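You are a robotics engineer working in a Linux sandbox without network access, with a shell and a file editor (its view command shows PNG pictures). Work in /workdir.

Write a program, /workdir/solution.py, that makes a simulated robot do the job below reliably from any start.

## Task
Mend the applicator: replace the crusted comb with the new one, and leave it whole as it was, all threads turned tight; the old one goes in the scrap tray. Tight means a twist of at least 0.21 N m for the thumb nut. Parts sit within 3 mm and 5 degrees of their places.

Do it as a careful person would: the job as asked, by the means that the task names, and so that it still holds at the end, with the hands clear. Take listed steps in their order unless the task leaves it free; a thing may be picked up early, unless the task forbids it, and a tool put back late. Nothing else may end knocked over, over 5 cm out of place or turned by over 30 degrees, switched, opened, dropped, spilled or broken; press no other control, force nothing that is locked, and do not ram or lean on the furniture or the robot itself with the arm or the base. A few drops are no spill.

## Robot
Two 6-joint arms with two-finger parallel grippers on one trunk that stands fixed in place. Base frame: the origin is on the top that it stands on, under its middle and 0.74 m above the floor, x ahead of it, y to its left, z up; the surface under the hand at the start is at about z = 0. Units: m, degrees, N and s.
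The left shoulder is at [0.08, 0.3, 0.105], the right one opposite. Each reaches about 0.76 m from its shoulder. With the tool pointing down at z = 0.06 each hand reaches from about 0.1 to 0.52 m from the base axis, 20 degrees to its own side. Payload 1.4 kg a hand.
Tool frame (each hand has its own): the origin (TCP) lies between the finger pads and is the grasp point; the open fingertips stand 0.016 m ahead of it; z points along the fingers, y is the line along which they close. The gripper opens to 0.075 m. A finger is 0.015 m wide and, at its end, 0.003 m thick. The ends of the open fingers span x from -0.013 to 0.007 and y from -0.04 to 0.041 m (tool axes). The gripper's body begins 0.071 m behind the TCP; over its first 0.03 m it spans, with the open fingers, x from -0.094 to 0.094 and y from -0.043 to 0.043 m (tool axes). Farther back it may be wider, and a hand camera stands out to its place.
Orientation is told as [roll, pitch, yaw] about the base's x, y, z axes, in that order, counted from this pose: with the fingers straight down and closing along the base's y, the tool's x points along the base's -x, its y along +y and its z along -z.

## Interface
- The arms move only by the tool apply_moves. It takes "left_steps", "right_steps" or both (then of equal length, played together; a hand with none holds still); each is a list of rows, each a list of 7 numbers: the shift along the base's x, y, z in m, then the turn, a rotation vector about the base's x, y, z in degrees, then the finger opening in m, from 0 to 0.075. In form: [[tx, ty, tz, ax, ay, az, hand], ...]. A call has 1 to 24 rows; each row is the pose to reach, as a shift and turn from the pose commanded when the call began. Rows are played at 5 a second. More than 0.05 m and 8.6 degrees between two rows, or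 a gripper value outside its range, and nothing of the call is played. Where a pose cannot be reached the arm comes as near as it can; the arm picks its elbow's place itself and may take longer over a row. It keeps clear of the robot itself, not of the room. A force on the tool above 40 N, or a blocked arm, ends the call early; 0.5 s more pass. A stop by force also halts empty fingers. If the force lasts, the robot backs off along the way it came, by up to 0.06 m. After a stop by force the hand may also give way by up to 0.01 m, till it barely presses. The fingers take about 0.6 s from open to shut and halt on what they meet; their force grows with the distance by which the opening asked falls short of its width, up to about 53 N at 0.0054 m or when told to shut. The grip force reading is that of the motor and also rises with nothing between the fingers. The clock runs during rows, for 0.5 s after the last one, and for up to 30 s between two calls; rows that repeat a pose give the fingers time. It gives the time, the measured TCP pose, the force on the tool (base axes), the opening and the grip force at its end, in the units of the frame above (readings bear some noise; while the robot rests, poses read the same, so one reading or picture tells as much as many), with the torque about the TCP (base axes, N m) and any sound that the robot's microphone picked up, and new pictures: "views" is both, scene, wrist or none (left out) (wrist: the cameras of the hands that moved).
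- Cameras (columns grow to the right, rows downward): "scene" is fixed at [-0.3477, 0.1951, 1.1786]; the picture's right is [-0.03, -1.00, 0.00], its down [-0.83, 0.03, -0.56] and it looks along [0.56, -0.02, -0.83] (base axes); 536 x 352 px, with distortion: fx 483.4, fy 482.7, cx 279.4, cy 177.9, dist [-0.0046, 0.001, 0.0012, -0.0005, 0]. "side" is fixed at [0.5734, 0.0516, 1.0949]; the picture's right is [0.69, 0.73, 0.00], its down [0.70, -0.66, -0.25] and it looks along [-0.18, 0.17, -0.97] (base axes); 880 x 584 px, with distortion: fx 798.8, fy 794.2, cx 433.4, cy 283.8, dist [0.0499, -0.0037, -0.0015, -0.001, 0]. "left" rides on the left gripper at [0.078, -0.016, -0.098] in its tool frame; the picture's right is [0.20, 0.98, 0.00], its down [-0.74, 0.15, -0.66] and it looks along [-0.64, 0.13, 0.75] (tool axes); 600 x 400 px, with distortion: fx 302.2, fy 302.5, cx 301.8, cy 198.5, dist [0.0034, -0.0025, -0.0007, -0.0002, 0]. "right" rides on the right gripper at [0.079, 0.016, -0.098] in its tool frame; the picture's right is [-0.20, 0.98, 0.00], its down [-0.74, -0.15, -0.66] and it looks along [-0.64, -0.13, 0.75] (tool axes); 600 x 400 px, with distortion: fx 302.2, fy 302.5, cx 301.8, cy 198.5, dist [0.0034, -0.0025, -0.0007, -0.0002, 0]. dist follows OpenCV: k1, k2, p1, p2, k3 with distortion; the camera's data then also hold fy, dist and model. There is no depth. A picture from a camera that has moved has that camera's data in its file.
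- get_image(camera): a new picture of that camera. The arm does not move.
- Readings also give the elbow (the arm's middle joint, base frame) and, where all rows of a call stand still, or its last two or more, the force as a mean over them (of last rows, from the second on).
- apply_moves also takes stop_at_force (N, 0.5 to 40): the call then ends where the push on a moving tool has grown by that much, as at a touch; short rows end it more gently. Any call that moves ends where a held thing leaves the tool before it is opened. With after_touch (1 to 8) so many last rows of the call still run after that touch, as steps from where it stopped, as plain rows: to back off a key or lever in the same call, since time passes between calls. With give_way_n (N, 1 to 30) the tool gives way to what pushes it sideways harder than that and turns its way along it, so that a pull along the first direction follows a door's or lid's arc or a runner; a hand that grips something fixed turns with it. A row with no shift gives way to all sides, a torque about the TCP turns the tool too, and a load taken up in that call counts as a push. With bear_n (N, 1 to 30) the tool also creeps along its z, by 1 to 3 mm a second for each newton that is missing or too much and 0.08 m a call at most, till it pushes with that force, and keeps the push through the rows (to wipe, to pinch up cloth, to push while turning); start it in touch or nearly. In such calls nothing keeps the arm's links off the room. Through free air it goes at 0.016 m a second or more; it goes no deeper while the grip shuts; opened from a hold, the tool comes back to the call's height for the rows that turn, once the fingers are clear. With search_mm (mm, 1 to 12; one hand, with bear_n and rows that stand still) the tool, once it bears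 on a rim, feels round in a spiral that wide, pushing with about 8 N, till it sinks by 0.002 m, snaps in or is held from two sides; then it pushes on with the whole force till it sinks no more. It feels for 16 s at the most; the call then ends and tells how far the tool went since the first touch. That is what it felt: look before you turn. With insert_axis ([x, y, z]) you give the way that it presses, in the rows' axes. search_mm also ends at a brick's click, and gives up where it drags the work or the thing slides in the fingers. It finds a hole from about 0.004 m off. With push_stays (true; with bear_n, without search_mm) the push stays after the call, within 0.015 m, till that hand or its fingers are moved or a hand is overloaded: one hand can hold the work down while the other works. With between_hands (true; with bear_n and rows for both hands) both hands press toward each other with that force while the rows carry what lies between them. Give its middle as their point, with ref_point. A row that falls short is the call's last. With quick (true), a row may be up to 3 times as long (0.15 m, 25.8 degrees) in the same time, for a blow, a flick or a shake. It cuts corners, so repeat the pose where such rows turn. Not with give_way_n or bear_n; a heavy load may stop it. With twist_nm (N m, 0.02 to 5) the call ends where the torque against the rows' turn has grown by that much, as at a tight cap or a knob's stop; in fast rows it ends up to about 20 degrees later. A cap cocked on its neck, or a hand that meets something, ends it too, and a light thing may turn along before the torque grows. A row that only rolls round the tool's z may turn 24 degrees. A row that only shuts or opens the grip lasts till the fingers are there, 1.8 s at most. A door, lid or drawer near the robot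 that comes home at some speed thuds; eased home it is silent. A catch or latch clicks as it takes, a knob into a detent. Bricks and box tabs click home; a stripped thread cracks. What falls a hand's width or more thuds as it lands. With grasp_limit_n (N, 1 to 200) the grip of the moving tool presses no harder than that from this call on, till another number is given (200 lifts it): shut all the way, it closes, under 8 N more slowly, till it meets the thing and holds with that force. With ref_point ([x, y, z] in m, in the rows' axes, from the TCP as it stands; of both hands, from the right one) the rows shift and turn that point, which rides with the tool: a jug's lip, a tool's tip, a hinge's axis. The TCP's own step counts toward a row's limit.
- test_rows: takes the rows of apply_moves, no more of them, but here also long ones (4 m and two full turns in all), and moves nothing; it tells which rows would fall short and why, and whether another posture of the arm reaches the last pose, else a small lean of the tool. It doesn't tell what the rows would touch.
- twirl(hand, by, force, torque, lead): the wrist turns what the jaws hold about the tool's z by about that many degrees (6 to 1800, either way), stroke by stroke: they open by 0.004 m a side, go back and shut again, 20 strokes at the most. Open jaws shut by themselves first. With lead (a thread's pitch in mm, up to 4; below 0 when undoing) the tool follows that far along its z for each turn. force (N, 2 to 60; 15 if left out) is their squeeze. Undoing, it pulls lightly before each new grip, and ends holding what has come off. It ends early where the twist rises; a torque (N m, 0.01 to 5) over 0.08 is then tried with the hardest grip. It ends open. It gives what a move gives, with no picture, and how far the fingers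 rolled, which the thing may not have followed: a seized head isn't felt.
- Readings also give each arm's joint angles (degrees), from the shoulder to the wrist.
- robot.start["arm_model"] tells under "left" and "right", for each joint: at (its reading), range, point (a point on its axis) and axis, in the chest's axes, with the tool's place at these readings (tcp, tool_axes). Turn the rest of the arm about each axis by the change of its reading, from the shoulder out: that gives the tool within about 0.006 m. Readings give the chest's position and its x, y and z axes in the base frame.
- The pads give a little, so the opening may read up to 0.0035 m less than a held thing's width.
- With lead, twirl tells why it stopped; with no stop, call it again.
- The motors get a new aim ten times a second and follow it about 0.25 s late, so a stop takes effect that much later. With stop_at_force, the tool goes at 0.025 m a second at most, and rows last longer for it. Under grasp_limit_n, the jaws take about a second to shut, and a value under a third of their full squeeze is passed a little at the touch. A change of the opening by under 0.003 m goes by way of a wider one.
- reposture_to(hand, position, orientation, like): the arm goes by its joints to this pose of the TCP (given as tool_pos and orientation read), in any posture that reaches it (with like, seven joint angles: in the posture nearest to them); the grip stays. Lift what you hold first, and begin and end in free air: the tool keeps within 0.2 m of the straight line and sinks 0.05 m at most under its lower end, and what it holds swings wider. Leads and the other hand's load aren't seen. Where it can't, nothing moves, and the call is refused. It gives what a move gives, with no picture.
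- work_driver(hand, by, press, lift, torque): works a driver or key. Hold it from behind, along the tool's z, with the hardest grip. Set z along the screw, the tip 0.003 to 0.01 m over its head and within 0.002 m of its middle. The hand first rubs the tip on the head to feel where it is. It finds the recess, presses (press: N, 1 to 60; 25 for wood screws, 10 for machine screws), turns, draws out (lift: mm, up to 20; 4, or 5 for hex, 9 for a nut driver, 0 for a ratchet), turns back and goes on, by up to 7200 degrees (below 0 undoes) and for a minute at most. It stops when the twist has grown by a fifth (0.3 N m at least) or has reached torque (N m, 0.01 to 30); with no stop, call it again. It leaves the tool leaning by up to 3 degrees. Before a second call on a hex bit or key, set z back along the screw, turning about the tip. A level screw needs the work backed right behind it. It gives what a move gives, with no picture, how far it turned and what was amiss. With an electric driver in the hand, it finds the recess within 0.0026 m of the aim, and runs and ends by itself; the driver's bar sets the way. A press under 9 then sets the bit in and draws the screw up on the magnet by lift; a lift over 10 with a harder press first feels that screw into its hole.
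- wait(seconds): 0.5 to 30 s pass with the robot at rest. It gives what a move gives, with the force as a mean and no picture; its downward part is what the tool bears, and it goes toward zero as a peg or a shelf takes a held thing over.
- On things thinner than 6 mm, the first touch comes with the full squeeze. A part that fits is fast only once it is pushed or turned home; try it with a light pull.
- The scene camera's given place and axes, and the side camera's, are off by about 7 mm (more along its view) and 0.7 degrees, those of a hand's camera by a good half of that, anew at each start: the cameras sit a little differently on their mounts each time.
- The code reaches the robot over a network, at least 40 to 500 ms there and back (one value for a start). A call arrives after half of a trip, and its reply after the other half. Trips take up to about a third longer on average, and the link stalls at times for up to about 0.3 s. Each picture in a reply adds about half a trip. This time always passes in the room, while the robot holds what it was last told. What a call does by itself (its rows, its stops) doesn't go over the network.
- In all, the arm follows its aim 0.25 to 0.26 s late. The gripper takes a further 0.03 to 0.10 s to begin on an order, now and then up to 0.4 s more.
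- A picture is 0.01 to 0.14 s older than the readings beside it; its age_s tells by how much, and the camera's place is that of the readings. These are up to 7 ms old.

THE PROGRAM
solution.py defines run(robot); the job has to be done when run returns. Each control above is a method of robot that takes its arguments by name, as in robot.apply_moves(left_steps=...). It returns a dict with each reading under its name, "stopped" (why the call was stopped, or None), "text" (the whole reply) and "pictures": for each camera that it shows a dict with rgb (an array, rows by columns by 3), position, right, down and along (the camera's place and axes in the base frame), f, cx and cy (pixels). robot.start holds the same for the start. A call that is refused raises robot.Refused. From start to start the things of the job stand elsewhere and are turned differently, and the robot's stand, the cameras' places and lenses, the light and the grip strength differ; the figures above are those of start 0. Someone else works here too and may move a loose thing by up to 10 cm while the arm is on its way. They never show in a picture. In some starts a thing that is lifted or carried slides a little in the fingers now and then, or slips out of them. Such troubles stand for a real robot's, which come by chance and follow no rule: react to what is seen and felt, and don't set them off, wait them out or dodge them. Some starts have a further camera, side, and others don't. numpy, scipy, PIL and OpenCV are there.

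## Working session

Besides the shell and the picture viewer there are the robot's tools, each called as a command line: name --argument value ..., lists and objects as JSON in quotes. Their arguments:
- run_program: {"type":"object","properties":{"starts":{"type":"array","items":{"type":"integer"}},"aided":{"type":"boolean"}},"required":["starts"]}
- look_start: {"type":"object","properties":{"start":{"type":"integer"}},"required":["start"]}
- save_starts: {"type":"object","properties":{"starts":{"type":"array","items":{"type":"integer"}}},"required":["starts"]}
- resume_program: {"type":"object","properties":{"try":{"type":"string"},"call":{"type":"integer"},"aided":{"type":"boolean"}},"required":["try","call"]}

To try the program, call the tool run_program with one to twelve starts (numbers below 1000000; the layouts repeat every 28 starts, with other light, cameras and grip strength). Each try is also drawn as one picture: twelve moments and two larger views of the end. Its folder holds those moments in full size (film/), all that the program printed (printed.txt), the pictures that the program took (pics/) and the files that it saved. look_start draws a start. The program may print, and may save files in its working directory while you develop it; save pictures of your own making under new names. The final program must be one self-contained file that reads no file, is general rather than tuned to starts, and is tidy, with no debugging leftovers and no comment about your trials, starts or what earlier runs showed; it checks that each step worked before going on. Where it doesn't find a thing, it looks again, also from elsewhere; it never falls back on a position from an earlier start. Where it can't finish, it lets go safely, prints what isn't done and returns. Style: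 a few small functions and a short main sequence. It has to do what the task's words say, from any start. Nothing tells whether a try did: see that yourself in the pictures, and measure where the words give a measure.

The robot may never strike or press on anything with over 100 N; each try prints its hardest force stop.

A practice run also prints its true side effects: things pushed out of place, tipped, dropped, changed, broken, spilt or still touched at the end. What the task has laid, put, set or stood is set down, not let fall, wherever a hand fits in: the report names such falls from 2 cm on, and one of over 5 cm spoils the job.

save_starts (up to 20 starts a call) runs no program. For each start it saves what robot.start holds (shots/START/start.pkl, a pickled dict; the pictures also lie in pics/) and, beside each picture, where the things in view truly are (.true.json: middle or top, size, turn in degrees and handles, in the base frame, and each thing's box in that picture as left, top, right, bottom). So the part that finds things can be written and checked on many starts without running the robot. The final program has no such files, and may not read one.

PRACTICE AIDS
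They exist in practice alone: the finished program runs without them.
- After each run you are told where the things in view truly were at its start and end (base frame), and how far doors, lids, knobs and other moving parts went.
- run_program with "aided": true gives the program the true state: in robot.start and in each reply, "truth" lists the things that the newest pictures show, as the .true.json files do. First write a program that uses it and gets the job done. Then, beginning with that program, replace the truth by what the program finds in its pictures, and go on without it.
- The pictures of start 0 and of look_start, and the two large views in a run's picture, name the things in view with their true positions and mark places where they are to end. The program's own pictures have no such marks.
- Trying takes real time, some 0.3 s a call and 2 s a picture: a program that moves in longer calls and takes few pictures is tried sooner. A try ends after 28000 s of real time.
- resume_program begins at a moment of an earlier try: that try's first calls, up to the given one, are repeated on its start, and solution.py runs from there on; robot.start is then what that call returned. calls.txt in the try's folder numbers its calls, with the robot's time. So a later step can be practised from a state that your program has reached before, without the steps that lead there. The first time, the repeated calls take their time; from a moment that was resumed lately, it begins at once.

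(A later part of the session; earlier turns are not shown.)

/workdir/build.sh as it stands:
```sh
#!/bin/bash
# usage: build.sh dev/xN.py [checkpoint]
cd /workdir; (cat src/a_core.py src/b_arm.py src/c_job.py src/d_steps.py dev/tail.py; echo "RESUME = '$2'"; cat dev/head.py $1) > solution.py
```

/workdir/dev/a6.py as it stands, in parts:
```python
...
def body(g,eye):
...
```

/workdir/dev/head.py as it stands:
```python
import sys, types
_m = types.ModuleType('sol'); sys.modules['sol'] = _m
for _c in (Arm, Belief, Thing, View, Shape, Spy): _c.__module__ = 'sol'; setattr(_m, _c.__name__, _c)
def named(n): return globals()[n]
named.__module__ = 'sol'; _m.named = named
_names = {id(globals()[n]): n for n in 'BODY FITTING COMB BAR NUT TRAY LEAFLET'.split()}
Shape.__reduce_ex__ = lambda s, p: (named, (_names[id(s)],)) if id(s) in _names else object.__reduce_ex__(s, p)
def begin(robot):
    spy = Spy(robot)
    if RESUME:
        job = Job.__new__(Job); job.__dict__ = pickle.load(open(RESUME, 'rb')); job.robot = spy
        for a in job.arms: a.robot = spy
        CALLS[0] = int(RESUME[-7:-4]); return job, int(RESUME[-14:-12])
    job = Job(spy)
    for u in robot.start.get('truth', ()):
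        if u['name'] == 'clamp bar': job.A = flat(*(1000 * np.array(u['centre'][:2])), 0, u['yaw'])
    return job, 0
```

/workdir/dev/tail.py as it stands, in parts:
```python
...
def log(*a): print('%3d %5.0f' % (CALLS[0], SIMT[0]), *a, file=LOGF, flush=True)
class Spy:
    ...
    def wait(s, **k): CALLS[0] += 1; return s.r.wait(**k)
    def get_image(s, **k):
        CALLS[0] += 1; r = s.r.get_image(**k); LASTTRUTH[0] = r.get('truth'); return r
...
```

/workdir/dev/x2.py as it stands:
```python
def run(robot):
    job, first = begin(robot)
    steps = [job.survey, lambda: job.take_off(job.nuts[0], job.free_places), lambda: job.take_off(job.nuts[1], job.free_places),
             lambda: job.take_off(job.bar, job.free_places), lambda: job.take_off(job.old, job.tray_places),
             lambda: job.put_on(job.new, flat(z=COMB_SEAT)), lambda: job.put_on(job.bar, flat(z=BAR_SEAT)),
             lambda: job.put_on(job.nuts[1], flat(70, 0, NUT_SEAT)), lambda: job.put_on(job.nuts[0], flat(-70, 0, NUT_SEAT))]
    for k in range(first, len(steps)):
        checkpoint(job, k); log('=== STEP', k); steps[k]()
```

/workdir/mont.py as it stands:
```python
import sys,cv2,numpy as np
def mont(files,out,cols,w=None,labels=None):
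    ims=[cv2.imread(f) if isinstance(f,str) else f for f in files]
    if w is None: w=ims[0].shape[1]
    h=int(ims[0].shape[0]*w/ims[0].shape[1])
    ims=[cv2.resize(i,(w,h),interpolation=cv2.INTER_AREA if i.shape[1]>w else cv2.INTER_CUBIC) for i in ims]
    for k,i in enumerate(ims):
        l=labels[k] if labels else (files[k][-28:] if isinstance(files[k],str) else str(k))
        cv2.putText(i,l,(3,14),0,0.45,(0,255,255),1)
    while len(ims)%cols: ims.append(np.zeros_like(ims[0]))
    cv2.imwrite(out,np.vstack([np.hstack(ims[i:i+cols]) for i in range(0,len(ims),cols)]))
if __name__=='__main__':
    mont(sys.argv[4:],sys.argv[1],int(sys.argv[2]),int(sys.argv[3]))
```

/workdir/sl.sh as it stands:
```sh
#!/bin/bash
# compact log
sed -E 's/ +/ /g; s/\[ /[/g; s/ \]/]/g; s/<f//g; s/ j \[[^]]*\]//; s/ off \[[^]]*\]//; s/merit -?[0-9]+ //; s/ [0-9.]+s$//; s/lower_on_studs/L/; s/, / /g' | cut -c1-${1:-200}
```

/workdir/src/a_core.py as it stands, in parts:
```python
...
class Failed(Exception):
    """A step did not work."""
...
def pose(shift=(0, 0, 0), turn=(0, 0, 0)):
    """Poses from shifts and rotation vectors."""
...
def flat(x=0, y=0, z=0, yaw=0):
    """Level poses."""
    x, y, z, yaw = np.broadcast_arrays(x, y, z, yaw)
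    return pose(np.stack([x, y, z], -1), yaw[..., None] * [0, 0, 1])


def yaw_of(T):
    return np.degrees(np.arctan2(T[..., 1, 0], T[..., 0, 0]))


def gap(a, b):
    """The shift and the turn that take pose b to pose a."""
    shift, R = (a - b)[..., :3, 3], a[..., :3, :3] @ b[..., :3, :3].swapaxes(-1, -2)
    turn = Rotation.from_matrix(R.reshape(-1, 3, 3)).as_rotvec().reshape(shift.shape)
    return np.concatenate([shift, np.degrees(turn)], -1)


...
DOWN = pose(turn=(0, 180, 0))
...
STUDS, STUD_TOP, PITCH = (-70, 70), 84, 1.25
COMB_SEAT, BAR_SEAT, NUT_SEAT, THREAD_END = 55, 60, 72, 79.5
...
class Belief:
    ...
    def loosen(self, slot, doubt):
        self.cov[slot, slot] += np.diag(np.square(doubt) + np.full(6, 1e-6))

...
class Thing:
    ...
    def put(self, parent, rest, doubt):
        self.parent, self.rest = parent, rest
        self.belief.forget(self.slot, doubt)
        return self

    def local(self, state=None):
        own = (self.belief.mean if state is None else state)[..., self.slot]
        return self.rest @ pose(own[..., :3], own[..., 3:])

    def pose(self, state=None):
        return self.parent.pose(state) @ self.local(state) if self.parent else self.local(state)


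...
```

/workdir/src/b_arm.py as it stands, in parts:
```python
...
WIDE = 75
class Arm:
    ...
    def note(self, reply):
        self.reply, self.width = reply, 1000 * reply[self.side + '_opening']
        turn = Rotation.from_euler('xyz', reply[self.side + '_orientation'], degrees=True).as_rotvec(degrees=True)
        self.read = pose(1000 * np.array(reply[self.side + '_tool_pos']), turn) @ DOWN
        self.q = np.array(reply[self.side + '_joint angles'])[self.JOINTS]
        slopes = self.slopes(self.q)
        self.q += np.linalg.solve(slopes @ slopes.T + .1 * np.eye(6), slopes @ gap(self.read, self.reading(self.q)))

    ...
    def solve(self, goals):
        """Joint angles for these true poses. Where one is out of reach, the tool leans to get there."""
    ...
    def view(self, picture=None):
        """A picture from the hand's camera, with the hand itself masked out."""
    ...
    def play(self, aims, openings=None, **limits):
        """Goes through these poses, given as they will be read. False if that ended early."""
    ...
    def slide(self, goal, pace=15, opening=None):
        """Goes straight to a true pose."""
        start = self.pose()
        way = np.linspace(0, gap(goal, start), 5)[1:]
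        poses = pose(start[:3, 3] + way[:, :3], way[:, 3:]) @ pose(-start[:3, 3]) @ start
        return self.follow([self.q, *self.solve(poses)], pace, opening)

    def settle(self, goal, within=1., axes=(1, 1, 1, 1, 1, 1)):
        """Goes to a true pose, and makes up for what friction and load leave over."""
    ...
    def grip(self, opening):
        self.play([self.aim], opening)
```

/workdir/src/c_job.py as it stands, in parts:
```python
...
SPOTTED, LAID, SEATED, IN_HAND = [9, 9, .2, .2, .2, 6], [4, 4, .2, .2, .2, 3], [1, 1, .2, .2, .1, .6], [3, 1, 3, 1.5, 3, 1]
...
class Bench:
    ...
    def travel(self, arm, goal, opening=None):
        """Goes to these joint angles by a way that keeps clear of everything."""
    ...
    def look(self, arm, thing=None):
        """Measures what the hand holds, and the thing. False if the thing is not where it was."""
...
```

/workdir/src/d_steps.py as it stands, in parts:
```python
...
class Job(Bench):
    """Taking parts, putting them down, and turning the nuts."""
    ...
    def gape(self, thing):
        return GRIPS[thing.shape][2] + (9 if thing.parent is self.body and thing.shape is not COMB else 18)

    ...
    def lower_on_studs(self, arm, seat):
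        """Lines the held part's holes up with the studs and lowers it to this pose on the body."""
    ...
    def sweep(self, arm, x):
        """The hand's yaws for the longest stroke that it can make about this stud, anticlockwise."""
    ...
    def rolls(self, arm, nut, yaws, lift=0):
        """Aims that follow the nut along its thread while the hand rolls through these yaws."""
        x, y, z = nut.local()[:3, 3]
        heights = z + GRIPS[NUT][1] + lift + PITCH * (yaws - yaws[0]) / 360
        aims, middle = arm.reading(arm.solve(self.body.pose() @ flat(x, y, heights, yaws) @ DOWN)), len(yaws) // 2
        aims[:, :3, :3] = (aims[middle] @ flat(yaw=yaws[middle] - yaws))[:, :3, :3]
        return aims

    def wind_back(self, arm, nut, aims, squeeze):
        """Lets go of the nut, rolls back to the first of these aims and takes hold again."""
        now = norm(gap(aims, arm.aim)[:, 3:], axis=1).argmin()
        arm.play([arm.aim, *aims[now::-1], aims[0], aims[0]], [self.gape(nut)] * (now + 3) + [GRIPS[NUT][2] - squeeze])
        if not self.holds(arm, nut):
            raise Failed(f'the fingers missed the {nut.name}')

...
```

```bash
cd /workdir && grep -B1 -A6 DOWN runs/014_start18/log.txt | grep -v " fit " | sed -E 's/ +/ /g' | cut -c1-520 | awk 'NR<7 || !/left_|right_|chest/' | ./sl.sh 400
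```

```text
202 366 TRUTH second nut [70. 3.5 84.] 131.0 1 mine [68.6 0.6 82.4] -149.6
202 366 DOWN 0 0 [-1.4 0.6 2.9 -0. -0.6 0.2]
203 383 l lower<screw_on<put_on 2 at [318.7 83.5 108.2] err [1.9 4.9 0.5 -2.3 -0.7 -0.] F [-2.5 1.8 7.5] Mz 0.04 w 28.3 56.9 {'bear_n': 4 'search_mm': 5} 
203 383 osition: [-0.0 -0.0 0.1049]
chest axes: [[1.0 0.0 0.0001] [0.0 1.0 0.0] [-0.0001 0.0 1.0]] ['the left tool went since the first touch: [0.0004 0.0034 0.0]']
204 383 TRUTH second nut [67.2 2.1 84.] 131.0 2 mine [66. -0.1 82.1] -149.8
--
214 393 TRUTH second nut [72.1 2.8 84.] 131.0 1 mine [71.6 0.5 83.1] -149.8
214 393 DOWN 2 0 [1.6 0.5 3.6 -0.1 -0. 0.]
215 407 l lower<screw_on<put_on 2 at [310.5 69. 101.7] err [-3.2 -7.9 -4.5 0.2 0.2 -0.] F [-0.3 -0.5 0.0] Mz 0.03 w 28.3 56.5 {'bear_n': 4 'search_mm': 5} stopped in row 2 (left hand): it sank and bears again or is held from two sides; the commanded pose is now the measured one 
215 407 and): it sank and bears again or is held from two sides; the commanded pose is now the measured one ['the left tool went since the first touch: [-0.0037 -0.0082 -0.0071]' 'stopped in row 2 (left hand): it sank and bears again or is held from two sides; the commanded pose is now the measured one']
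216 407 TRUTH second nut [80.6 5.7 77.] 131.0 2 mine [80.3 4.1 76.7] -149.8
216 407 SEARCHED [10.3 4.1 -2.8 -0.5 -0.1 0.]
--
224 415 TRUTH second nut [66.5 0. 84.] 131.0 1 mine [65.6 -2.3 83.6] -149.9
224 415 DOWN -4 -2 [-4.4 -2.3 4.1 0.7 -0.1 -0.1]
225 432 l lower<screw_on<put_on 2 at [313.4 83.4 104.2] err [-3. -0.2 -2.6 -3.2 -3.1 0.2] F [3.0 -3.5 6.6] Mz -0.12 w 28.6 56.9 {'bear_n': 4 'search_mm': 5} 
226 432 TRUTH second nut [70. -0.7 79.] 133.0 0 mine [69.2 -1.2 78.8] -149.9
--
236 442 TRUTH second nut [70. -0.7 82.] 134.0 1 mine [69.3 -2.9 80.8] -148.9
236 442 DOWN -1 -6 [-0.7 -2.9 1.3 1.1 -0.5 0.9]
237 460 l lower<screw_on<put_on 2 at [315.3 81.6 104.2] err [2.8 -2.7 -0.6 -2.8 1.4 0.7] F [-0.9 1.1 8.3] Mz 0.0 w 28.1 57.0 {'bear_n': 4 'search_mm': 6} 
237 460 osition: [-0.0 -0.0 0.1049]
238 460 TRUTH second nut [69.3 -0. 80.] 134.0 3 mine [69.7 -1.9 78.9] -149.4
--
248 470 TRUTH second nut [69.3 -0. 80.] 133.0 2 mine [69.1 -2.3 78.9] -149.9
248 470 DOWN 0 1.5 [-0.9 -2.3 -0.6 -1.1 0.4 -0.1]
249 488 l lower<screw_on<put_on 2 at [311.8 82.4 104.2] err [-3.8 3.6 -1.3 0.9 -2. 0.4] F [3.1 -2.6 2.7] Mz 0.0 w 28.1 56.7 {'bear_n': 2 'search_mm': 8} 
250 488 TRUTH second nut [70. -0.7 80.] 134.0 2 mine [69.1 -2.8 78.2] -149.2
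--
260 497 TRUTH second nut [70. -2.1 83.] 133.0 1 mine [69.7 -3.8 82.] -149.7
260 497 DOWN 2.5 -2 [-0.3 -3.8 2.5 0.3 -0.1 0.1]
261 516 l lower<screw_on<put_on 2 at [314.6 82.7 103.5] err [2.5 1. -3. -2.6 0.3 -2.5] F [0.2 -2.1 -0.9] Mz 0.02 w 28.0 56.7 {'bear_n': 2 'search_mm': 8} stopped in row 2 (left hand): it sank and bears again or is held from two sides; the commanded pose is now the measured one 
261 516 and): it sank and bears again or is held from two sides; the commanded pose is now the measured one ['the left tool went since the first touch: [0.0002 0.0004 -0.0013]' 'stopped in row 2 (left hand): it sank and bears again or is held from two sides; the commanded pose is now the measured one']
262 516 TRUTH second nut [70. -0.7 79.] 132.0 0 mine [69.2 -2.1 78.4] -152.4
262 516 SEARCHED [-0.8 -2.1 -1.1 1. -0.9 -2.5]
--
271 525 TRUTH second nut [69.3 -1.4 83.] 135.0 0 mine [68.8 -3. 81.3] -149.5
271 525 DOWN -1 -2 [-1.2 -3. 1.8 0. -0.3 0.3]
272 543 l lower<screw_on<put_on 2 at [315.8 83.2 100.6] err [1. 0.9 -4.1 -1.5 -0.3 -1.7] F [-6.3 2.1 4.0] Mz 0.09 w 28.0 57.1 {'bear_n': 4 'search_mm': 5} 
272 543 osition: [-0.0 -0.0 0.1049]
273 543 TRUTH second nut [70. -0.7 79.] 133.0 0 mine [68.8 -2.3 77.1] -151.8
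```

```bash
cd /workdir && cat > dev/x4.py <<'E'
def lower(self, arm, seat):
    thing = arm.held
    def tool(z, x=0, y=0): return self.body.pose() @ flat(x, y, z - seat[2, 3]) @ seat @ inv(thing.local())
    def where(): return gap(inv(self.body.pose()) @ thing.pose(), seat)
    self.travel(arm, arm.solve(tool(STUD_TOP + 14, y=-18 - thing.shape.blocks[:, 1, 1].max()) @ flat(-12)))
    self.look(arm, self.body)
    arm.slide(tool(STUD_TOP + 12))
    for off in np.r_[0, 0, 2.2 * np.exp(2j * np.pi * np.array([0, 2, 4, 1, 3, 5]) / 6)]:
        arm.settle(tool(STUD_TOP + 4, off.real, off.imag))
        self.look(arm, self.body)
        arm.settle(tool(STUD_TOP + 3, off.real, off.imag), .8)
        arm.slide(tool(STUD_TOP - 9, off.real, off.imag), 2)
        self.look(arm, self.body)
        log('DOWN', off, where())
        if where()[2] + seat[2, 3] < STUD_TOP - 3:
            arm.slide(tool(seat[2, 3] - 4, off.real, off.imag), 4)
            self.look(arm, self.body)
            log('SEATED', where())
            if where()[2] < 2.5:
                return
        arm.slide(tool(STUD_TOP + 8), 6)
    raise Failed('no')
Job.lower_on_studs = lower
def screw_on(self, arm, nut, x):
    yaws = self.sweep(arm, x)[::-1]
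    self.lower_on_studs(arm, flat(x, 0, THREAD_END, yaws[0] - yaw_of(inv(nut.local()) @ DOWN)))
    arm.held = None
    nut.put(self.body, flat(x, 0, THREAD_END), .2)
    for stroke in range(int(7 * 360 / np.ptp(yaws))):
        aims = self.rolls(arm, nut, yaws, -2)
        if stroke:
            self.wind_back(arm, nut, aims, 3)
        arm.play([*aims, aims[-1], aims[-1]])
        nut.rest[2, 3] = max(nut.rest[2, 3] - PITCH * np.ptp(yaws) / 360, NUT_SEAT)
        nut.belief.loosen(nut.slot, [0, 0, 1, 0, 0, 0])
        self.look(arm, nut)
    for squeeze in (3, 4, 5, 6, 29.5) if x < 0 else (3, 4):
        aims = self.rolls(arm, nut, yaws[3] - 8 * np.arange(8), -1)
        far = self.rolls(arm, nut, yaws, -1)
        if squeeze == 3: arm.play(far[:3:-1], self.gape(nut))
        self.wind_back(arm, nut, aims, squeeze)
        log('TIGHTEN', squeeze)
        for k in (2, 4, 7):
            arm.play([aims[k - 1], aims[k], aims[k], aims[k]])
        self.look(arm, nut)
    arm.grip(self.gape(nut))
    arm.slide(flat(z=40) @ arm.pose())
    self.look(arm, nut)
Job.screw_on = screw_on
E
cat dev/x2.py >> dev/x4.py; ./build.sh dev/x4.py
```

```text
(no output)
```

run_program --starts '[1,6,7,11,12,13]' --aided true

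```text
start 1: the program ran to its end; ended at 790 s after 398 calls; force stops 0; side effects: none; picture: runs/015_start1/film.png
truly, at the start (base frame, m): new comb middle [0.215, 0.008, 0.011], turned 156.0 degrees; clamp bar middle [0.403, 0.163, 0.066], turned -135.0 degrees; thumb nut middle [0.453, 0.212, 0.081], turned -135.0 degrees; thumb nut middle [0.354, 0.113, 0.081], turned -135.0 degrees; crusted comb middle [0.399, 0.167, 0.066], turned -135.0 degrees; comb scrap top [0.619, 0.4, 0.004], turned -135.0 degrees; duct tape middle [0.297, -0.438, 0.024], turned -135.0 degrees; scrap tray middle [0.619, 0.4, 0.015], turned -135.0 degrees; applicator leaflet middle [0.656, -0.034, 0.133], turned -137.0 degrees
truly, at the end (base frame, m): new comb middle [0.399, 0.167, 0.066], turned -134.0 degrees; clamp bar middle [0.404, 0.162, 0.066], turned -135.0 degrees; thumb nut middle [0.453, 0.212, 0.081], turned -55.0 degrees; thumb nut middle [0.354, 0.113, 0.081], turned -18.0 degrees; crusted comb middle [0.608, 0.401, 0.015], turned -135.0 degrees; comb scrap top [0.619, 0.4, 0.004], turned -135.0 degrees; duct tape middle [0.297, -0.438, 0.024], turned -135.0 degrees; scrap tray middle [0.619, 0.4, 0.015], turned -135.0 degrees; applicator leaflet middle [0.656, -0.034, 0.133], turned -137.0 degrees

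start 6: the program crashed; ended at 251 s after 110 calls; force stops 0; side effects: none; picture: runs/015_start6/film.png
truly, at the start (base frame, m): new comb middle [0.186, -0.055, 0.011], turned 131.0 degrees; clamp bar middle [0.32, 0.2, 0.066], turned -90.0 degrees; thumb nut middle [0.32, 0.27, 0.081], turned -90.0 degrees; thumb nut middle [0.32, 0.13, 0.081], turned -90.0 degrees; crusted comb middle [0.314, 0.2, 0.066], turned -90.0 degrees; comb scrap top [0.305, 0.52, 0.004], turned -90.0 degrees; applicator leaflet middle [0.602, 0.14, 0.133], turned -108.0 degrees; scrap tray middle [0.305, 0.52, 0.015], turned -90.0 degrees; duct tape middle [0.67, -0.3, 0.024], turned -90.0 degrees
truly, at the end (base frame, m): new comb middle [0.186, -0.055, 0.011], turned 131.0 degrees; clamp bar middle [0.104, 0.514, 0.006], turned 122.0 degrees; thumb nut middle [0.229, 0.072, 0.009], turned -151.0 degrees; thumb nut middle [0.18, 0.156, 0.009], turned 164.0 degrees; crusted comb middle [0.315, 0.199, 0.066], turned -90.0 degrees; scrap tray middle [0.305, 0.52, 0.015], turned -90.0 degrees; duct tape middle [0.67, -0.3, 0.024], turned -90.0 degrees
pt/tools/robot_link.py", line 74, in <module>
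  File "solution.py", line 1057, in run
    checkpoint(job, k); log('=== STEP', k); steps[k]()
                                            ~~~~~~~~^^
  File "solution.py", line 1053, in <lambda>
    lambda: job.take_off(job.bar, job.free_places), lambda: job.take_off(job.old, job.tray_places),
                                                            ~~~~~~~~~~~~^^^^^^^^^^^^^^^^^^^^^^^^^^
  File "solution.py", line 877, in take_off
    self.reach_for(arm, thing, grasp)
    ~~~~~~~~~~~~~~^^^^^^^^^^^^^^^^^^^
  File "solution.py", line 920, in <lambda>
    old = getattr(cls, name); setattr(cls, name, lambda *a, **k: f(old, *a, **k))
                                                                 ~^^^^^^^^^^^^^^
  File "solution.py", line 955, in f
    try: return old(s, *a, **k)
                ~~~^^^^^^^^^^^^
  File "solution.py", line 740, in reach_for
    self.travel(arm, arm.solve(flat(z=50) @ thing.pose() @ grasp), self.gape(thing))
    ~~~~~~~~~~~^^^^^^^^^^^^^^^^^^^^^^^^^^^^^^^^^^^^^^^^^^^^^^^^^^^^^^^^^^^^^^^^^^^^^
  File "solution.py", line 607, in travel
    if not arm.follow(paths[pick], opening=opening):
           ~~~~~~~~~~^^^^^^^^^^^^^^^^^^^^^^^^^^^^^^
  File "solution.py", line 511, in follow
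    return self.play(aims[1 + np.searchsorted(rows, ends).clip(None, len(rows) - 1)], opening)
           ~~~~~~~~~^^^^^^^^^^^^^^^^^^^^^^^^^^^^^^^^^^^^^^^^^^^^^^^^^^^^^^^^^^^^^^^^^^^^^^^^^^
  File "solution.py", line 920, in <lambda>
    old = getattr(cls, name); setattr(cls, name, lambda *a, **k: f(old, *a, **k))
                                                                 ~^^^^^^^^^^^^^^
  File "solution.py", line 930, in _
    ok = old(s, aims, *a, **k); r = s.reply; h = s.side
  File "solution.py", line 495, in play
    self.note(self.robot.apply_moves(**{self.side + '_steps': rows.tolist()}, **limits))
              ~~~~~~~~~~~~~~~~~~~~~~^^^^^^^^^^^^^^^^^^^^^^^^^^^^^^^^^^^^^^^^^^^^^^^^^^^
  File "solution.py", line 914, in apply_moves
    def apply_moves(s, **k): CALLS[0] += 1; r = s.r.apply_moves(**k); SIMT[0] = r['t']; return r
                                                ~~~~~~~~~~~~~~~^^^^^
           ~~~~~~~~~~~~^^
Refused: row 1 steps farther than a row can; nothing moved

start 7: the program crashed; ended at 132 s after 47 calls; force stops 0; side effects: none; picture: runs/015_start7/film.png
truly, at the start (base frame, m): new comb middle [0.227, -0.117, 0.011], turned 150.0 degrees; clamp bar middle [0.32, 0.2, 0.066], turned -90.0 degrees; thumb nut middle [0.32, 0.27, 0.081], turned -90.0 degrees; thumb nut middle [0.32, 0.13, 0.081], turned -90.0 degrees; crusted comb middle [0.314, 0.2, 0.066], turned -90.0 degrees; comb scrap top [0.305, 0.52, 0.004], turned -90.0 degrees; scrap tray middle [0.305, 0.52, 0.015], turned -90.0 degrees; applicator leaflet middle [0.61, 0.104, 0.133], turned -83.0 degrees; duct tape middle [0.67, -0.3, 0.024], turned -90.0 degrees
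truly, at the end (base frame, m): new comb middle [0.227, -0.117, 0.011], turned 150.0 degrees; clamp bar middle [0.32, 0.2, 0.066], turned -90.0 degrees; thumb nut middle [0.284, 0.213, 0.069], turned -87.0 degrees; thumb nut middle [0.32, 0.13, 0.081], turned -90.0 degrees; crusted comb middle [0.314, 0.2, 0.066], turned -90.0 degrees; comb scrap top [0.305, 0.52, 0.004], turned -90.0 degrees; duct tape middle [0.67, -0.3, 0.024], turned -90.0 degrees; applicator leaflet middle [0.61, 0.104, 0.133], turned -83.0 degrees; scrap tray middle [0.305, 0.52, 0.015], turned -90.0 degrees
Traceback (most recent call last):
  File "solution.py", line 1057, in run
    checkpoint(job, k); log('=== STEP', k); steps[k]()
                                            ~~~~~~~~^^
  File "solution.py", line 1052, in <lambda>
    steps = [job.survey, lambda: job.take_off(job.nuts[0], job.free_places), lambda: job.take_off(job.nuts[1], job.free_places),
                                 ~~~~~~~~~~~~^^^^^^^^^^^^^^^^^^^^^^^^^^^^^^
  File "solution.py", line 880, in take_off
    self.set_down(arm, place)
    ~~~~~~~~~~~~~^^^^^^^^^^^^
  File "solution.py", line 920, in <lambda>
    old = getattr(cls, name); setattr(cls, name, lambda *a, **k: f(old, *a, **k))
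                                                                 ~^^^^^^^^^^^^^^
  File "solution.py", line 955, in f
    try: return old(s, *a, **k)
                ~~~^^^^^^^^^^^^
  File "solution.py", line 764, in set_down
    self.travel(arm, arm.solve(flat(z=45) @ place @ inv(thing.local())))
    ~~~~~~~~~~~^^^^^^^^^^^^^^^^^^^^^^^^^^^^^^^^^^^^^^^^^^^^^^^^^^^^^^^^^
  File "solution.py", line 608, in travel
    raise Failed('the arm was stopped on its way')
<run_path>.Failed: the arm was stopped on its way

start 11: the program crashed; ended at 223 s after 81 calls; force stops 0; side effects: none; picture: runs/015_start11/film.png
truly, at the start (base frame, m): new comb middle [0.211, -0.128, 0.011], turned 156.0 degrees; clamp bar middle [0.27, 0.15, 0.066], turned -90.0 degrees; thumb nut middle [0.27, 0.22, 0.081], turned -90.0 degrees; thumb nut middle [0.27, 0.08, 0.081], turned -90.0 degrees; crusted comb middle [0.264, 0.15, 0.066], turned -90.0 degrees; comb scrap top [0.255, 0.47, 0.004], turned -90.0 degrees; applicator leaflet middle [0.568, 0.163, 0.133], turned -89.0 degrees; duct tape middle [0.62, -0.35, 0.024], turned -90.0 degrees; scrap tray middle [0.255, 0.47, 0.015], turned -90.0 degrees; work gloves middle [0.609, 0.598, 0.013], turned -98.0 degrees
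truly, at the end (base frame, m): new comb middle [0.211, -0.128, 0.011], turned 156.0 degrees; clamp bar middle [0.27, 0.15, 0.066], turned -90.0 degrees; thumb nut middle [0.173, 0.022, 0.009], turned 160.0 degrees; thumb nut middle [0.106, 0.123, 0.015], turned 41.0 degrees; crusted comb middle [0.264, 0.15, 0.066], turned -90.0 degrees; comb scrap top [0.255, 0.47, 0.004], turned -90.0 degrees; duct tape middle [0.62, -0.35, 0.024], turned -90.0 degrees; scrap tray middle [0.255, 0.47, 0.015], turned -90.0 degrees; applicator leaflet middle [0.568, 0.163, 0.133], turned -89.0 degrees
Traceback (most recent call last):
  File "solution.py", line 1057, in run
    checkpoint(job, k); log('=== STEP', k); steps[k]()
                                            ~~~~~~~~^^
  File "solution.py", line 1052, in <lambda>
    steps = [job.survey, lambda: job.take_off(job.nuts[0], job.free_places), lambda: job.take_off(job.nuts[1], job.free_places),
                                                                                     ~~~~~~~~~~~~^^^^^^^^^^^^^^^^^^^^^^^^^^^^^^
  File "solution.py", line 880, in take_off
    self.set_down(arm, place)
    ~~~~~~~~~~~~~^^^^^^^^^^^^
  File "solution.py", line 920, in <lambda>
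    old = getattr(cls, name); setattr(cls, name, lambda *a, **k: f(old, *a, **k))
                                                                 ~^^^^^^^^^^^^^^
  File "solution.py", line 955, in f
    try: return old(s, *a, **k)
                ~~~^^^^^^^^^^^^
  File "solution.py", line 764, in set_down
    self.travel(arm, arm.solve(flat(z=45) @ place @ inv(thing.local())))
    ~~~~~~~~~~~^^^^^^^^^^^^^^^^^^^^^^^^^^^^^^^^^^^^^^^^^^^^^^^^^^^^^^^^^
  File "solution.py", line 608, in travel
    raise Failed('the arm was stopped on its way')
<run_path>.Failed: the arm was stopped on its way

start 12: the program crashed; ended at 274 s after 126 calls; force stops 0; side effects: none; picture: runs/015_start12/film.png
truly, at the start (base frame, m): new comb middle [0.245, -0.115, 0.011], turned 157.0 degrees; clamp bar middle [0.27, 0.15, 0.066], turned -90.0 degrees; thumb nut middle [0.27, 0.22, 0.081], turned -90.0 degrees; thumb nut middle [0.27, 0.08, 0.081], turned -90.0 degrees; crusted comb middle [0.264, 0.15, 0.066], turned -90.0 degrees; comb scrap top [0.255, 0.47, 0.004], turned -90.0 degrees; applicator leaflet middle [0.579, 0.171, 0.133], turned -91.0 degrees; duct tape middle [0.62, -0.35, 0.024], turned -90.0 degrees; scrap tray middle [0.255, 0.47, 0.015], turned -90.0 degrees; work gloves middle [0.609, 0.598, 0.013], turned -98.0 degrees
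truly, at the end (base frame, m): new comb middle [0.245, -0.115, 0.011], turned 157.0 degrees; clamp bar middle [0.115, 0.062, 0.006], turned -91.0 degrees; thumb nut middle [0.164, 0.048, 0.009], turned -165.0 degrees; thumb nut middle [0.168, 0.149, 0.009], turned -179.0 degrees; crusted comb middle [0.26, 0.473, 0.015], turned 90.0 degrees; comb scrap top [0.255, 0.47, 0.004], turned -90.0 degrees; scrap tray middle [0.255, 0.47, 0.015], turned -90.0 degrees; duct tape middle [0.62, -0.35, 0.024], turned -90.0 degrees; work gloves middle [0.609, 0.598, 0.013], turned -98.0 degrees; applicator leaflet middle [0.579, 0.171, 0.133], turned -91.0 degrees
Traceback (most recent call last):
  File "solution.py", line 1057, in run
    checkpoint(job, k); log('=== STEP', k); steps[k]()
                                            ~~~~~~~~^^
  File "solution.py", line 1054, in <lambda>
    lambda: job.put_on(job.new, flat(z=COMB_SEAT)), lambda: job.put_on(job.bar, flat(z=BAR_SEAT)),
            ~~~~~~~~~~^^^^^^^^^^^^^^^^^^^^^^^^^^^^
  File "solution.py", line 885, in put_on
    arm, grasp, _ = self.plan(thing, seats, np.zeros(len(seats)), True, self.assembly())
    ^^^^^^^^^^^^^
TypeError: cannot unpack non-iterable NoneType object

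start 13: the program crashed; ended at 296 s after 125 calls; force stops 0; side effects: none; picture: runs/015_start13/film.png
truly, at the start (base frame, m): new comb middle [0.21, -0.151, 0.011], turned 110.0 degrees; clamp bar middle [0.32, 0.2, 0.066], turned -90.0 degrees; thumb nut middle [0.32, 0.27, 0.081], turned -90.0 degrees; thumb nut middle [0.32, 0.13, 0.081], turned -90.0 degrees; crusted comb middle [0.314, 0.2, 0.066], turned -90.0 degrees; comb scrap top [0.305, 0.52, 0.004], turned -90.0 degrees; applicator leaflet middle [0.578, 0.103, 0.133], turned -107.0 degrees; scrap tray middle [0.305, 0.52, 0.015], turned -90.0 degrees; duct tape middle [0.67, -0.3, 0.024], turned -90.0 degrees
truly, at the end (base frame, m): new comb middle [0.21, -0.151, 0.011], turned 110.0 degrees; clamp bar middle [0.134, 0.147, 0.006], turned -166.0 degrees; thumb nut middle [0.223, 0.071, 0.009], turned -175.0 degrees; thumb nut middle [0.132, 0.046, 0.009], turned -100.0 degrees; crusted comb middle [0.303, 0.522, 0.015], turned 90.0 degrees; comb scrap top [0.305, 0.52, 0.004], turned -90.0 degrees; scrap tray middle [0.305, 0.52, 0.015], turned -90.0 degrees; duct tape middle [0.67, -0.3, 0.024], turned -90.0 degrees; work gloves middle [0.659, 0.648, 0.013], turned -98.0 degrees; applicator leaflet middle [0.578, 0.103, 0.133], turned -107.0 degrees
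Traceback (most recent call last):
  File "solution.py", line 1057, in run
    checkpoint(job, k); log('=== STEP', k); steps[k]()
                                            ~~~~~~~~^^
  File "solution.py", line 1054, in <lambda>
    lambda: job.put_on(job.new, flat(z=COMB_SEAT)), lambda: job.put_on(job.bar, flat(z=BAR_SEAT)),
            ~~~~~~~~~~^^^^^^^^^^^^^^^^^^^^^^^^^^^^
  File "solution.py", line 885, in put_on
    arm, grasp, _ = self.plan(thing, seats, np.zeros(len(seats)), True, self.assembly())
    ^^^^^^^^^^^^^
TypeError: cannot unpack non-iterable NoneType object
```

```bash
cd /workdir && for s in 6 7 11; do echo == $s; tail -7 runs/015_start$s/log.txt | ./sl.sh 330; done; echo; sed -n '/STEP 7/,$p' runs/015_start1/log.txt | grep -E " l screw_on|TIGHT|DOWN|TRUTH|STEP" | ./sl.sh 200 | sed -E 's/ at \[[^]]*\]//; s/l screw_on<put_on//' | awk '/TRUTH/{printf "   -> %s %s %s\n",$8,$9,$14; next}{printf "%s",$0; if(/TIGHT|STEP|DOWN/)print ""}' | cut -c1-330
```

```text
== 6
107 249 l grip<release<set_down 1 at [102.3 525.7 20.5] err [1.6 1.3 4.2 0.7 0.3 -0.2] F [-0.6 0.2 6.8] Mz -0.01 w 44.4 0.0 
108 250 l slide<set_down 4 at [103.8 525.1 64.9] err [1.4 -0.5 -5.5 -0.3 0.1 -0.2] F [-1.2 -3.4 -3.0] Mz -0.03 w 44.4 0.0 
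109 250 fit clamp bar 1 n 158 share 0.76 change [0.2 -1. -3.3 -0.4 -0. 0.2] local [99.9 525.4 0. 0. 0. 122.]
109 250 TRUTH clamp bar [-314. -216. 0.] -148.0 0 mine [-327.5 -215.1 0.6] -148.2
109 250 === STEP 4
109 250 > plan crusted comb
109 250 > reach_for crusted comb
== 7
 44 125 > lift
 45 128 l slide<lift 6 at [314.4 269.7 157.9] err [-2. 0.9 -1.1 -0.1 0.3 0.] F [-1.2 0.5 -2.4] Mz 0.05 w 28.1 58.0 
 46 128 fit first nut 1 n 65 share 0.56 change [-0.7 0.1 1.7 -0. 1. -0.] local [-1.1 0.4 25.4 -0.3 1. -0.]
 46 128 TRUTH first nut [-71. -11. 134.] 52.0 1 mine [-72. -4.1 132.6] -170.1
 46 128 > set_down
 47 132 l travel<set_down 27 at [277.7 177.4 129.] err [59.4 112.4 57.4 -2. 1.8 118.8] F [0.5 -0.4 0.6] Mz -0.04 w 0.0 39.8 stopped in row 13 (left hand): the held thing left the tool; the commanded pose is now the measured one 
 47 132 !! FAILED set_down the arm was stopped on its way
== 11
 77 214 > lift
 78 217 l slide<lift 6 at [275.9 84.8 153.8] err [-0. 0.6 -2. 0.1 0.2 -0.1] F [-2.4 1.1 -1.5] Mz -0.03 w 28.8 53.0 
 79 217 fit second nut 1 n 66 share 0.69 change [0.2 0.5 0.1 0.3 1.7 -0.] local [-0.7 0.4 23.6 0.3 1.7 -0.1]
 79 217 TRUTH second nut [68. -2. 132.] 98.0 3 mine [68.6 -1.5 130.2] 154.8
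 79 217 > set_down
 81 223 l travel<set_down 32 at [170.1 136.9 115.9] err [14.4 10.8 49.1 5.1 -2.4 114.1] F [-1.4 1.8 -1.4] Mz -0.01 w 0.0 41.2 stopped in row 2 (left hand): the held thing left the tool; the commanded pose is now the measured one 
 81 223 !! FAILED set_down the arm was stopped on its way

191 399 === STEP 7
   -> 0.] -5.0 0.2]
   -> 0.] -5.0 0.1]
   -> 0.] -5.0 0.1]
   -> 40.] -5.0 39.6]
   -> 94.] 138.0 92.8]
   -> 88.] 138.0 86.2]
   -> 84.] 138.0 82.6]
215 433 DOWN 0j [0.8 0.3 3.1 0.9 -0.2 0.1]
   -> 89.] 138.0 87.6]
   -> 83.] 138.0 81.1]
227 447 DOWN 0j [0.2 -0.6 1.6 0.5 -0. -0.2]
   -> 91.] 138.0 89.2]
   -> 84.] 138.0 82.4]
235 458 DOWN (2.2+0j) [2. 0.8 2.9 0.2 0.3 -0.2]
   -> 89.] 138.0 87.2]
   -> 84.] 138.0 82.8]
243 468 DOWN (-1.0999999999999996+1.9052558883257653j) [-1. 1.7 3.3 -0. -0. -0.]
   -> 88.] 138.0 87.]
   -> 79.] 138.0 77.9]
250 476 DOWN (-1.100000000000001-1.9052558883257646j) [-0.4 -1.1 -1.6 0.7 -0.8 0.]
   -> 79.] 138.0 77.9]
253 483 <run 13 err [-1.3 -0.1 -1.5 0.8 0.3 1.1] F [-0.8 0.3 -1.5] Mz -0.01 w 28.3 57.1    -> 79.] -90.0 78.]
256 491 <run 13 err [-0.9 -0.4 0.5 0.9 0.2 0.6] F [0.9 -0.5 0.4] Mz 0.04 w 29.2 22.3    -> 78.] 39.0 77.2]
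259 500 <run 13 err [0.8 1.3 0.3 1.1 0.1 0.7] F [0.5 -0.1 0.2] Mz 0.04 w 29.2 21.7    -> 77.] 172.0 76.]
262 508 <run 13 err [1.9 1.4 1.2 1.2 -0.1 0.8] F [1.2 0.1 0.3] Mz 0.01 w 28.8 15.3    -> 76.] -58.0 75.5]
265 517 <run 13 err [1.5 1.3 1.2 0.9 -0. 0.7] F [1.6 -0.3 0.9] Mz 0.02 w 29.5 22.1    -> 75.] 73.0 74.8]
268 525 <run 13 err [1.7 2.2 -0.3 1.2 0.1 0.6] F [0.9 -0.2 -0.3] Mz 0.04 w 28.9 15.1    -> 75.] -151.0 73.9]
271 533 <run 13 err [2. 2. 1.8 1.1 0.1 0.9] F [0.8 -0.6 0.1] Mz 0.06 w 29.3 21.9    -> 74.] -21.0 73.2]
274 542 <run 13 err [1.9 1.7 0.5 1.2 0.1 0.6] F [0.4 0.4 0.7] Mz 0.05 w 29.3 22.4    -> 73.] 112.0 72.3]
277 550 <run 13 err [1.4 1.4 0.3 1. 0.1 0.7] F [0.4 -1.1 0.3] Mz 0.01 w 28.7 14.7    -> 72.] -118.0 71.5]
280 559 <run 13 err [1. 1.5 0.6 0.9 -0. 0.9] F [1.3 -1.9 1.2] Mz 0.12 w 28.9 19.1    -> 72.] 120.0 71.1]
282 562 <run 7 err [1.9 0. 1.8 -0.4 0.4 -0.3] F [5.6 -3.6 1.2] Mz -0.05 w 38.7 0.1 283 565 TIGHTEN 3
284 567 <run 4 err [1.1 0.8 -0.1 -0.3 0.5 2.] F [-1.5 2.1 0.0] Mz 0.21 w 28.5 18.6 285 568 <run 4 err [2.1 -0.2 0.4 -0.6 0.4 1.6] F [-1.7 1.4 0.3] Mz 0.2 w 29.0 21.8 286 570 <run 4 err [1.3 -1.1 0.7 -0.5 0.6 2.] F [-2.2 1.2 -0.3] Mz 0.2 w 29.0 21.5    -> 72.] 119.0 71.1]
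288 575 TIGHTEN 4
289 576 <run 4 err [1.3 0.4 -0.4 -0.3 0.5 2.3] F [-4.5 1.5 -0.4] Mz 0.28 w 28.5 24.5 290 578 <run 4 err [1.4 0. 0. -0.6 0.5 2.1] F [-2.2 0.0 -0.4] Mz 0.29 w 29.2 28.1 291 580 <run 4 err [1.4 -0.7 0.4 -0.5 0.6 2.6] F [0.4 -0.3 0.0] Mz 0.25 w 28.9 27.5    -> 72.] 117.0 71.1]
   -> 72.] 116.0 71.1]
295 584 === STEP 8
   -> 0.] 107.0 0.1]
   -> 0.] 107.0 0.2]
   -> 0.] 107.0 0.2]
   -> 0.] 107.0 0.2]
   -> 39.] 107.0 40.1]
   -> 96.] 120.0 93.4]
   -> 89.] 120.0 87.4]
   -> 84.] 120.0 82.9]
330 640 DOWN 0j [1.9 0.2 3.4 0.4 -0.1 -0.1]
   -> 89.] 120.0 88.7]
   -> 79.] 121.0 79.]
338 650 DOWN 0j [-0.7 -0.8 -0.5 0.4 -0.2 0.1]
   -> 79.] 121.0 79.1]
341 656 <run 13 err [-0.7 -0.8 2.2 -0.4 0.5 0.4] F [1.6 0.5 2.8] Mz -0.03 w 29.0 57.1    -> 79.] -108.0 78.2]
344 666 <run 13 err [0.9 1.7 -3. 0.5 0.4 0.9] F [1.0 -0.8 -0.1] Mz 0.0 w 28.8 17.6    -> 78.] 22.0 77.]
347 674 <run 13 err [0.7 1.6 -1.9 0.5 0.4 0.6] F [0.3 0.1 0.3] Mz 0.01 w 29.3 22.2    -> 77.] 152.0 76.2]
350 683 <run 13 err [0.5 1.5 -2. 0.3 0.6 1.] F [0.8 -0.9 0.7] Mz -0.03 w 29.2 21.4    -> 76.] -75.0 75.3]
353 692 <run 13 err [0.6 1.1 -1.9 0.1 0.3 0.5] F [0.2 0.0 -0.3] Mz 0.04 w 28.9 16.3    -> 75.] 53.0 74.5]
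356 700 <run 13 err [1. 1.6 -2.3 0.4 0.4 0.6] F [1.3 0.0 -0.5] Mz 0.04 w 29.6 22.6    -> 75.] -176.0 73.7]
359 710 <run 13 err [0.7 1.9 -2. 0.6 0.5 0.8] F [2.7 -1.5 0.6] Mz -0.01 w 28.8 15.3    -> 74.] -40.0 72.8]
362 718 <run 13 err [0.8 1.5 -1.9 0.6 0.4 0.5] F [2.1 0.8 -0.3] Mz 0.02 w 29.4 21.8    -> 73.] 90.0 72.1]
365 727 <run 13 err [1.3 2.4 -2.7 0.7 0.4 0.7] F [0.5 -0.4 0.2] Mz 0.04 w 29.3 21.9    -> 72.] -137.0 71.3]
368 736 <run 13 err [-0.6 0.9 -2.4 -0. 0.5 1.1] F [1.2 -0.7 0.4] Mz 0.13 w 29.3 24.6    -> 72.] 100.0 70.9]
370 739 <run 7 err [0.9 0.6 -1. 0. 0. 0.] F [7.6 -1.8 2.0] Mz -0.07 w 38.5 0.1 371 742 TIGHTEN 3
372 744 <run 4 err [0.1 0. -2.9 -0.3 0.5 1.4] F [-2.3 -0.4 0.1] Mz 0.09 w 28.9 21.6 373 745 <run 4 err [1.9 -0.3 -2.5 -0.3 -0.1 2.5] F [-2.7 0.5 -0.3] Mz 0.21 w 29.0 21.8 374 747 <run 4 err [2.2 -1.1 -1.9 -0.1 -0.1 2.3] F [2.9 -0.2 -0.1] Mz 0.22 w 28.7 19.2    -> 72.] 99.0 71.]
376 752 TIGHTEN 4
377 753 <run 4 err [-1.7 0. -1.8 -0.3 0.5 1.8] F [-2.2 0.4 0.1] Mz 0.15 w 28.7 26.4 378 755 <run 4 err [0. 0.3 -1.4 -0.3 0. 2.8] F [-1.5 0.9 0.3] Mz 0.28 w 28.7 25.5 379 757 <run 4 err [1.2 -0.3 -1. -0.4 -0.2 2.5] F [-1.7 -1.0 -0.8] Mz 0.21 w 28.6 23.2    -> 72.] 99.0 71.]
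381 761 TIGHTEN 5
382 763 <run 4 err [-0.7 0.2 -2.3 -0.2 0.6 1.7] F [-3.6 1.6 -0.8] Mz 0.18 w 29.4 33.0 383 764 <run 4 err [1.3 0.2 -2.1 -0.4 0.1 3.2] F [-2.2 -0.2 -0.5] Mz 0.32 w 28.7 30.7 384 766 <run 4 err [2.3 -0.7 -1.7 -0.2 -0.1 1.4] F [1.6 -0.2 -0.1] Mz 0.1 w 28.8 30.5    -> 72.] 95.0 71.]
386 770 TIGHTEN 6
387 772 <run 4 err [-1.2 0. -2.5 -0.3 1. 2.5] F [-2.7 -0.7 -0.1] Mz 0.27 w 29.2 41.1 388 774 <run 4 err [0.9 0.3 -2.3 -0.3 -0. 3.5] F [-2.1 -0.4 0.3] Mz 0.4 w 28.7 37.1 389 776 <run 4 err [1.1 -0.5 -2.1 -0.2 0.2 1.3] F [-1.5 0.2 -0.2] Mz 0.01 w 28.7 33.5    -> 72.] 92.0 71.]
391 780 TIGHTEN 29.5
392 782 <run 4 err [-4.4 -1.1 -2.7 -0.1 1.8 5.3] F [-2.4 -0.1 -0.7] Mz 0.74 w 28.6 57.0 393 784 <run 4 err [-7.5 -0.1 -2.5 -0.1 2.4 3.5] F [-0.7 -0.7 -0.5] Mz 0.41 w 29.0 56.8 394 785 <run 4 err [-9.2 3.5 -2.2 0.4 2.7 4.7] F [1.2 1.9 1.5] Mz 0.62 w 28.9 56.7    -> 72.] 80.0 71.]
   -> 72.] 80.0 71.1]
```

```bash
cd /workdir && ls runs/015_start11/film; python mont.py tmp/m.png 2 900 $(ls runs/015_start7/film/* | tail -2) $(ls runs/015_start11/film/* | tail -2)
```

```text
00_0s.png
01_16s.png
02_35s.png
03_49s.png
04_71s.png
05_86s.png
06_106s.png
07_122s.png
08_148s.png
09_171s.png
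10_205s.png
11_223s.png
```

View /workdir/runs/015_start11/film.png

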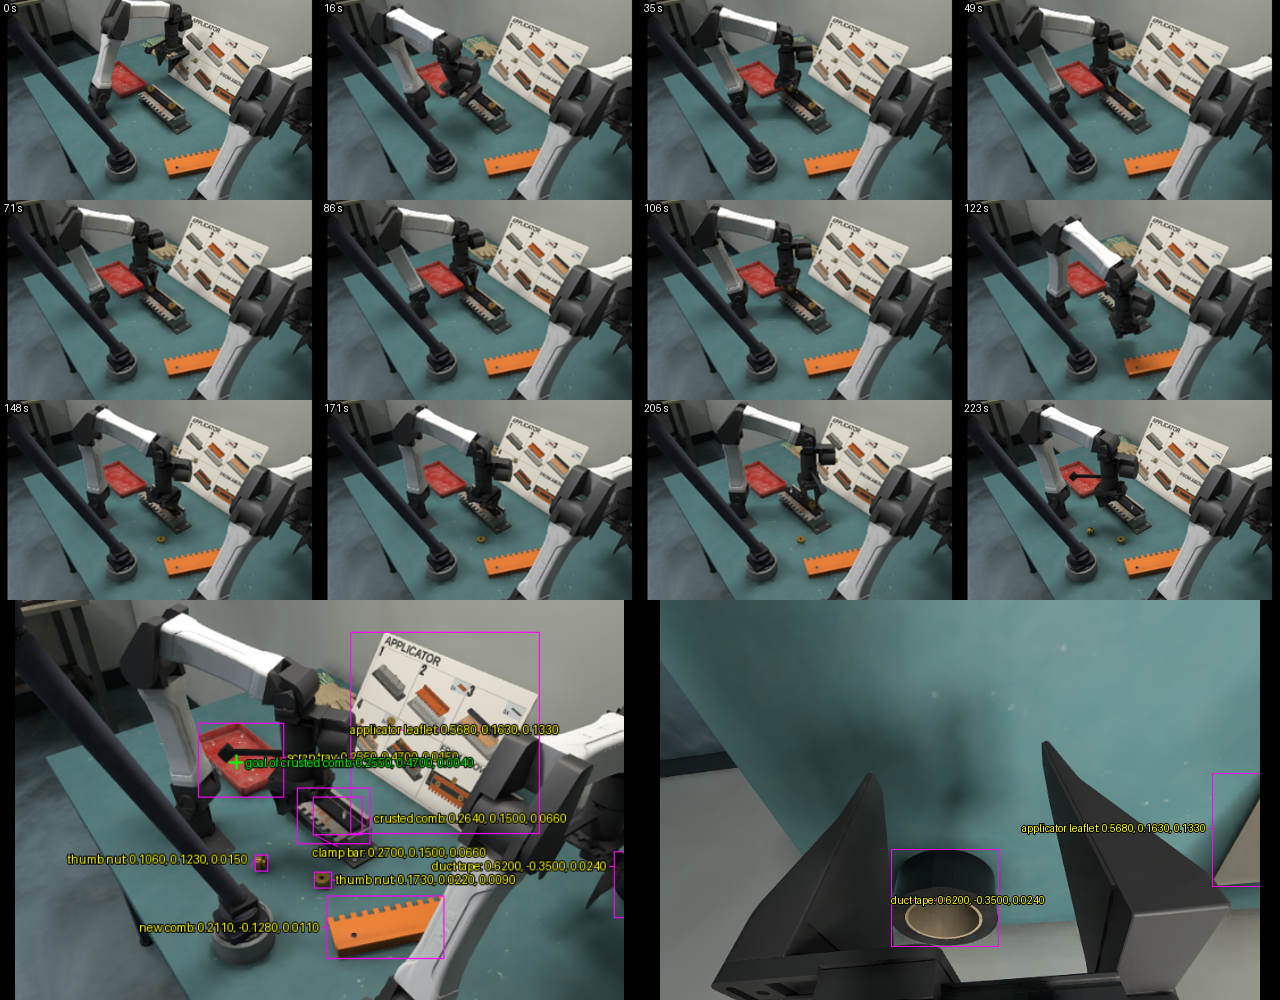

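```bash
cd /workdir && cat > dev/x5.py <<'E'
def run(robot):
    job, first = begin(robot)
    arm = job.arms[0]; arm.note(robot.start); arm.aim = arm.read; arm.opening = 0
    for k in range(4):
        r = job.robot.get_image(camera='scene')
        t = [u for u in r['truth'] if u['name'] == 'thumb nut']; print([(u['centre'], u['yaw'], u['tilt']) for u in t])
        job.robot.wait(seconds=1.5)
    nut = job.nuts[1]; c = 1000 * np.array(t[-1]['centre'])
    nut.put(None, flat(*c[:2]), SPOTTED)
    for z, yaw in ((130, -90), (60, -90), (60, -10), (60, -170)):
        job.travel(arm, arm.solve(flat(*c[:2], z, yaw) @ DOWN), WIDE); arm.view()
E
ls runs/015_start11/ck*; ./build.sh dev/x5.py /workdir/runs/015_start11/$(ls runs/015_start11 | grep ck02)
```

```text
runs/015_start11/ck00_call000.pkl
runs/015_start11/ck01_call010.pkl
runs/015_start11/ck02_call048.pkl
```

resume_program --try "015_start11" --call 81 --aided true

```text
start 11: the program ran to its end; ended at 249 s after 17 calls; force stops 0; side effects: none; picture: runs/016_start11/film.png
truly, at the start (base frame, m): new comb middle [0.211, -0.128, 0.011], turned 156.0 degrees; clamp bar middle [0.27, 0.15, 0.066], turned -90.0 degrees; thumb nut middle [0.27, 0.22, 0.081], turned -90.0 degrees; thumb nut middle [0.27, 0.08, 0.081], turned -90.0 degrees; crusted comb middle [0.264, 0.15, 0.066], turned -90.0 degrees; comb scrap top [0.255, 0.47, 0.004], turned -90.0 degrees; applicator leaflet middle [0.568, 0.163, 0.133], turned -89.0 degrees; duct tape middle [0.62, -0.35, 0.024], turned -90.0 degrees; scrap tray middle [0.255, 0.47, 0.015], turned -90.0 degrees; work gloves middle [0.609, 0.598, 0.013], turned -98.0 degrees
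truly, at the end (base frame, m): new comb middle [0.211, -0.128, 0.011], turned 156.0 degrees; clamp bar middle [0.27, 0.15, 0.066], turned -90.0 degrees; thumb nut middle [0.173, 0.022, 0.009], turned 160.0 degrees; thumb nut middle [0.106, 0.123, 0.015], turned 41.0 degrees; crusted comb middle [0.264, 0.15, 0.066], turned -90.0 degrees; duct tape middle [0.62, -0.35, 0.024], turned -90.0 degrees; scrap tray middle [0.255, 0.47, 0.015], turned -90.0 degrees
[([0.173, 0.022, 0.009], 160.0, 0), ([0.106, 0.123, 0.015], 41.0, 90)]
[([0.173, 0.022, 0.009], 160.0, 0), ([0.106, 0.123, 0.015], 41.0, 90)]
[([0.173, 0.022, 0.009], 160.0, 0), ([0.106, 0.123, 0.015], 41.0, 90)]
[([0.173, 0.022, 0.009], 160.0, 0), ([0.106, 0.123, 0.015], 41.0, 90)]
```

```bash
cd /workdir && ls runs/016_start11/pics; python mont.py tmp/m.png 2 700 runs/016_start11/pics/*left.png
```

```text
109_scene.json
109_scene.png
111_scene.json
111_scene.png
113_scene.json
113_scene.png
115_scene.json
115_scene.png
118_left.json
118_left.png
120_left.json
120_left.png
122_left.json
122_left.png
126_left.json
126_left.png
```

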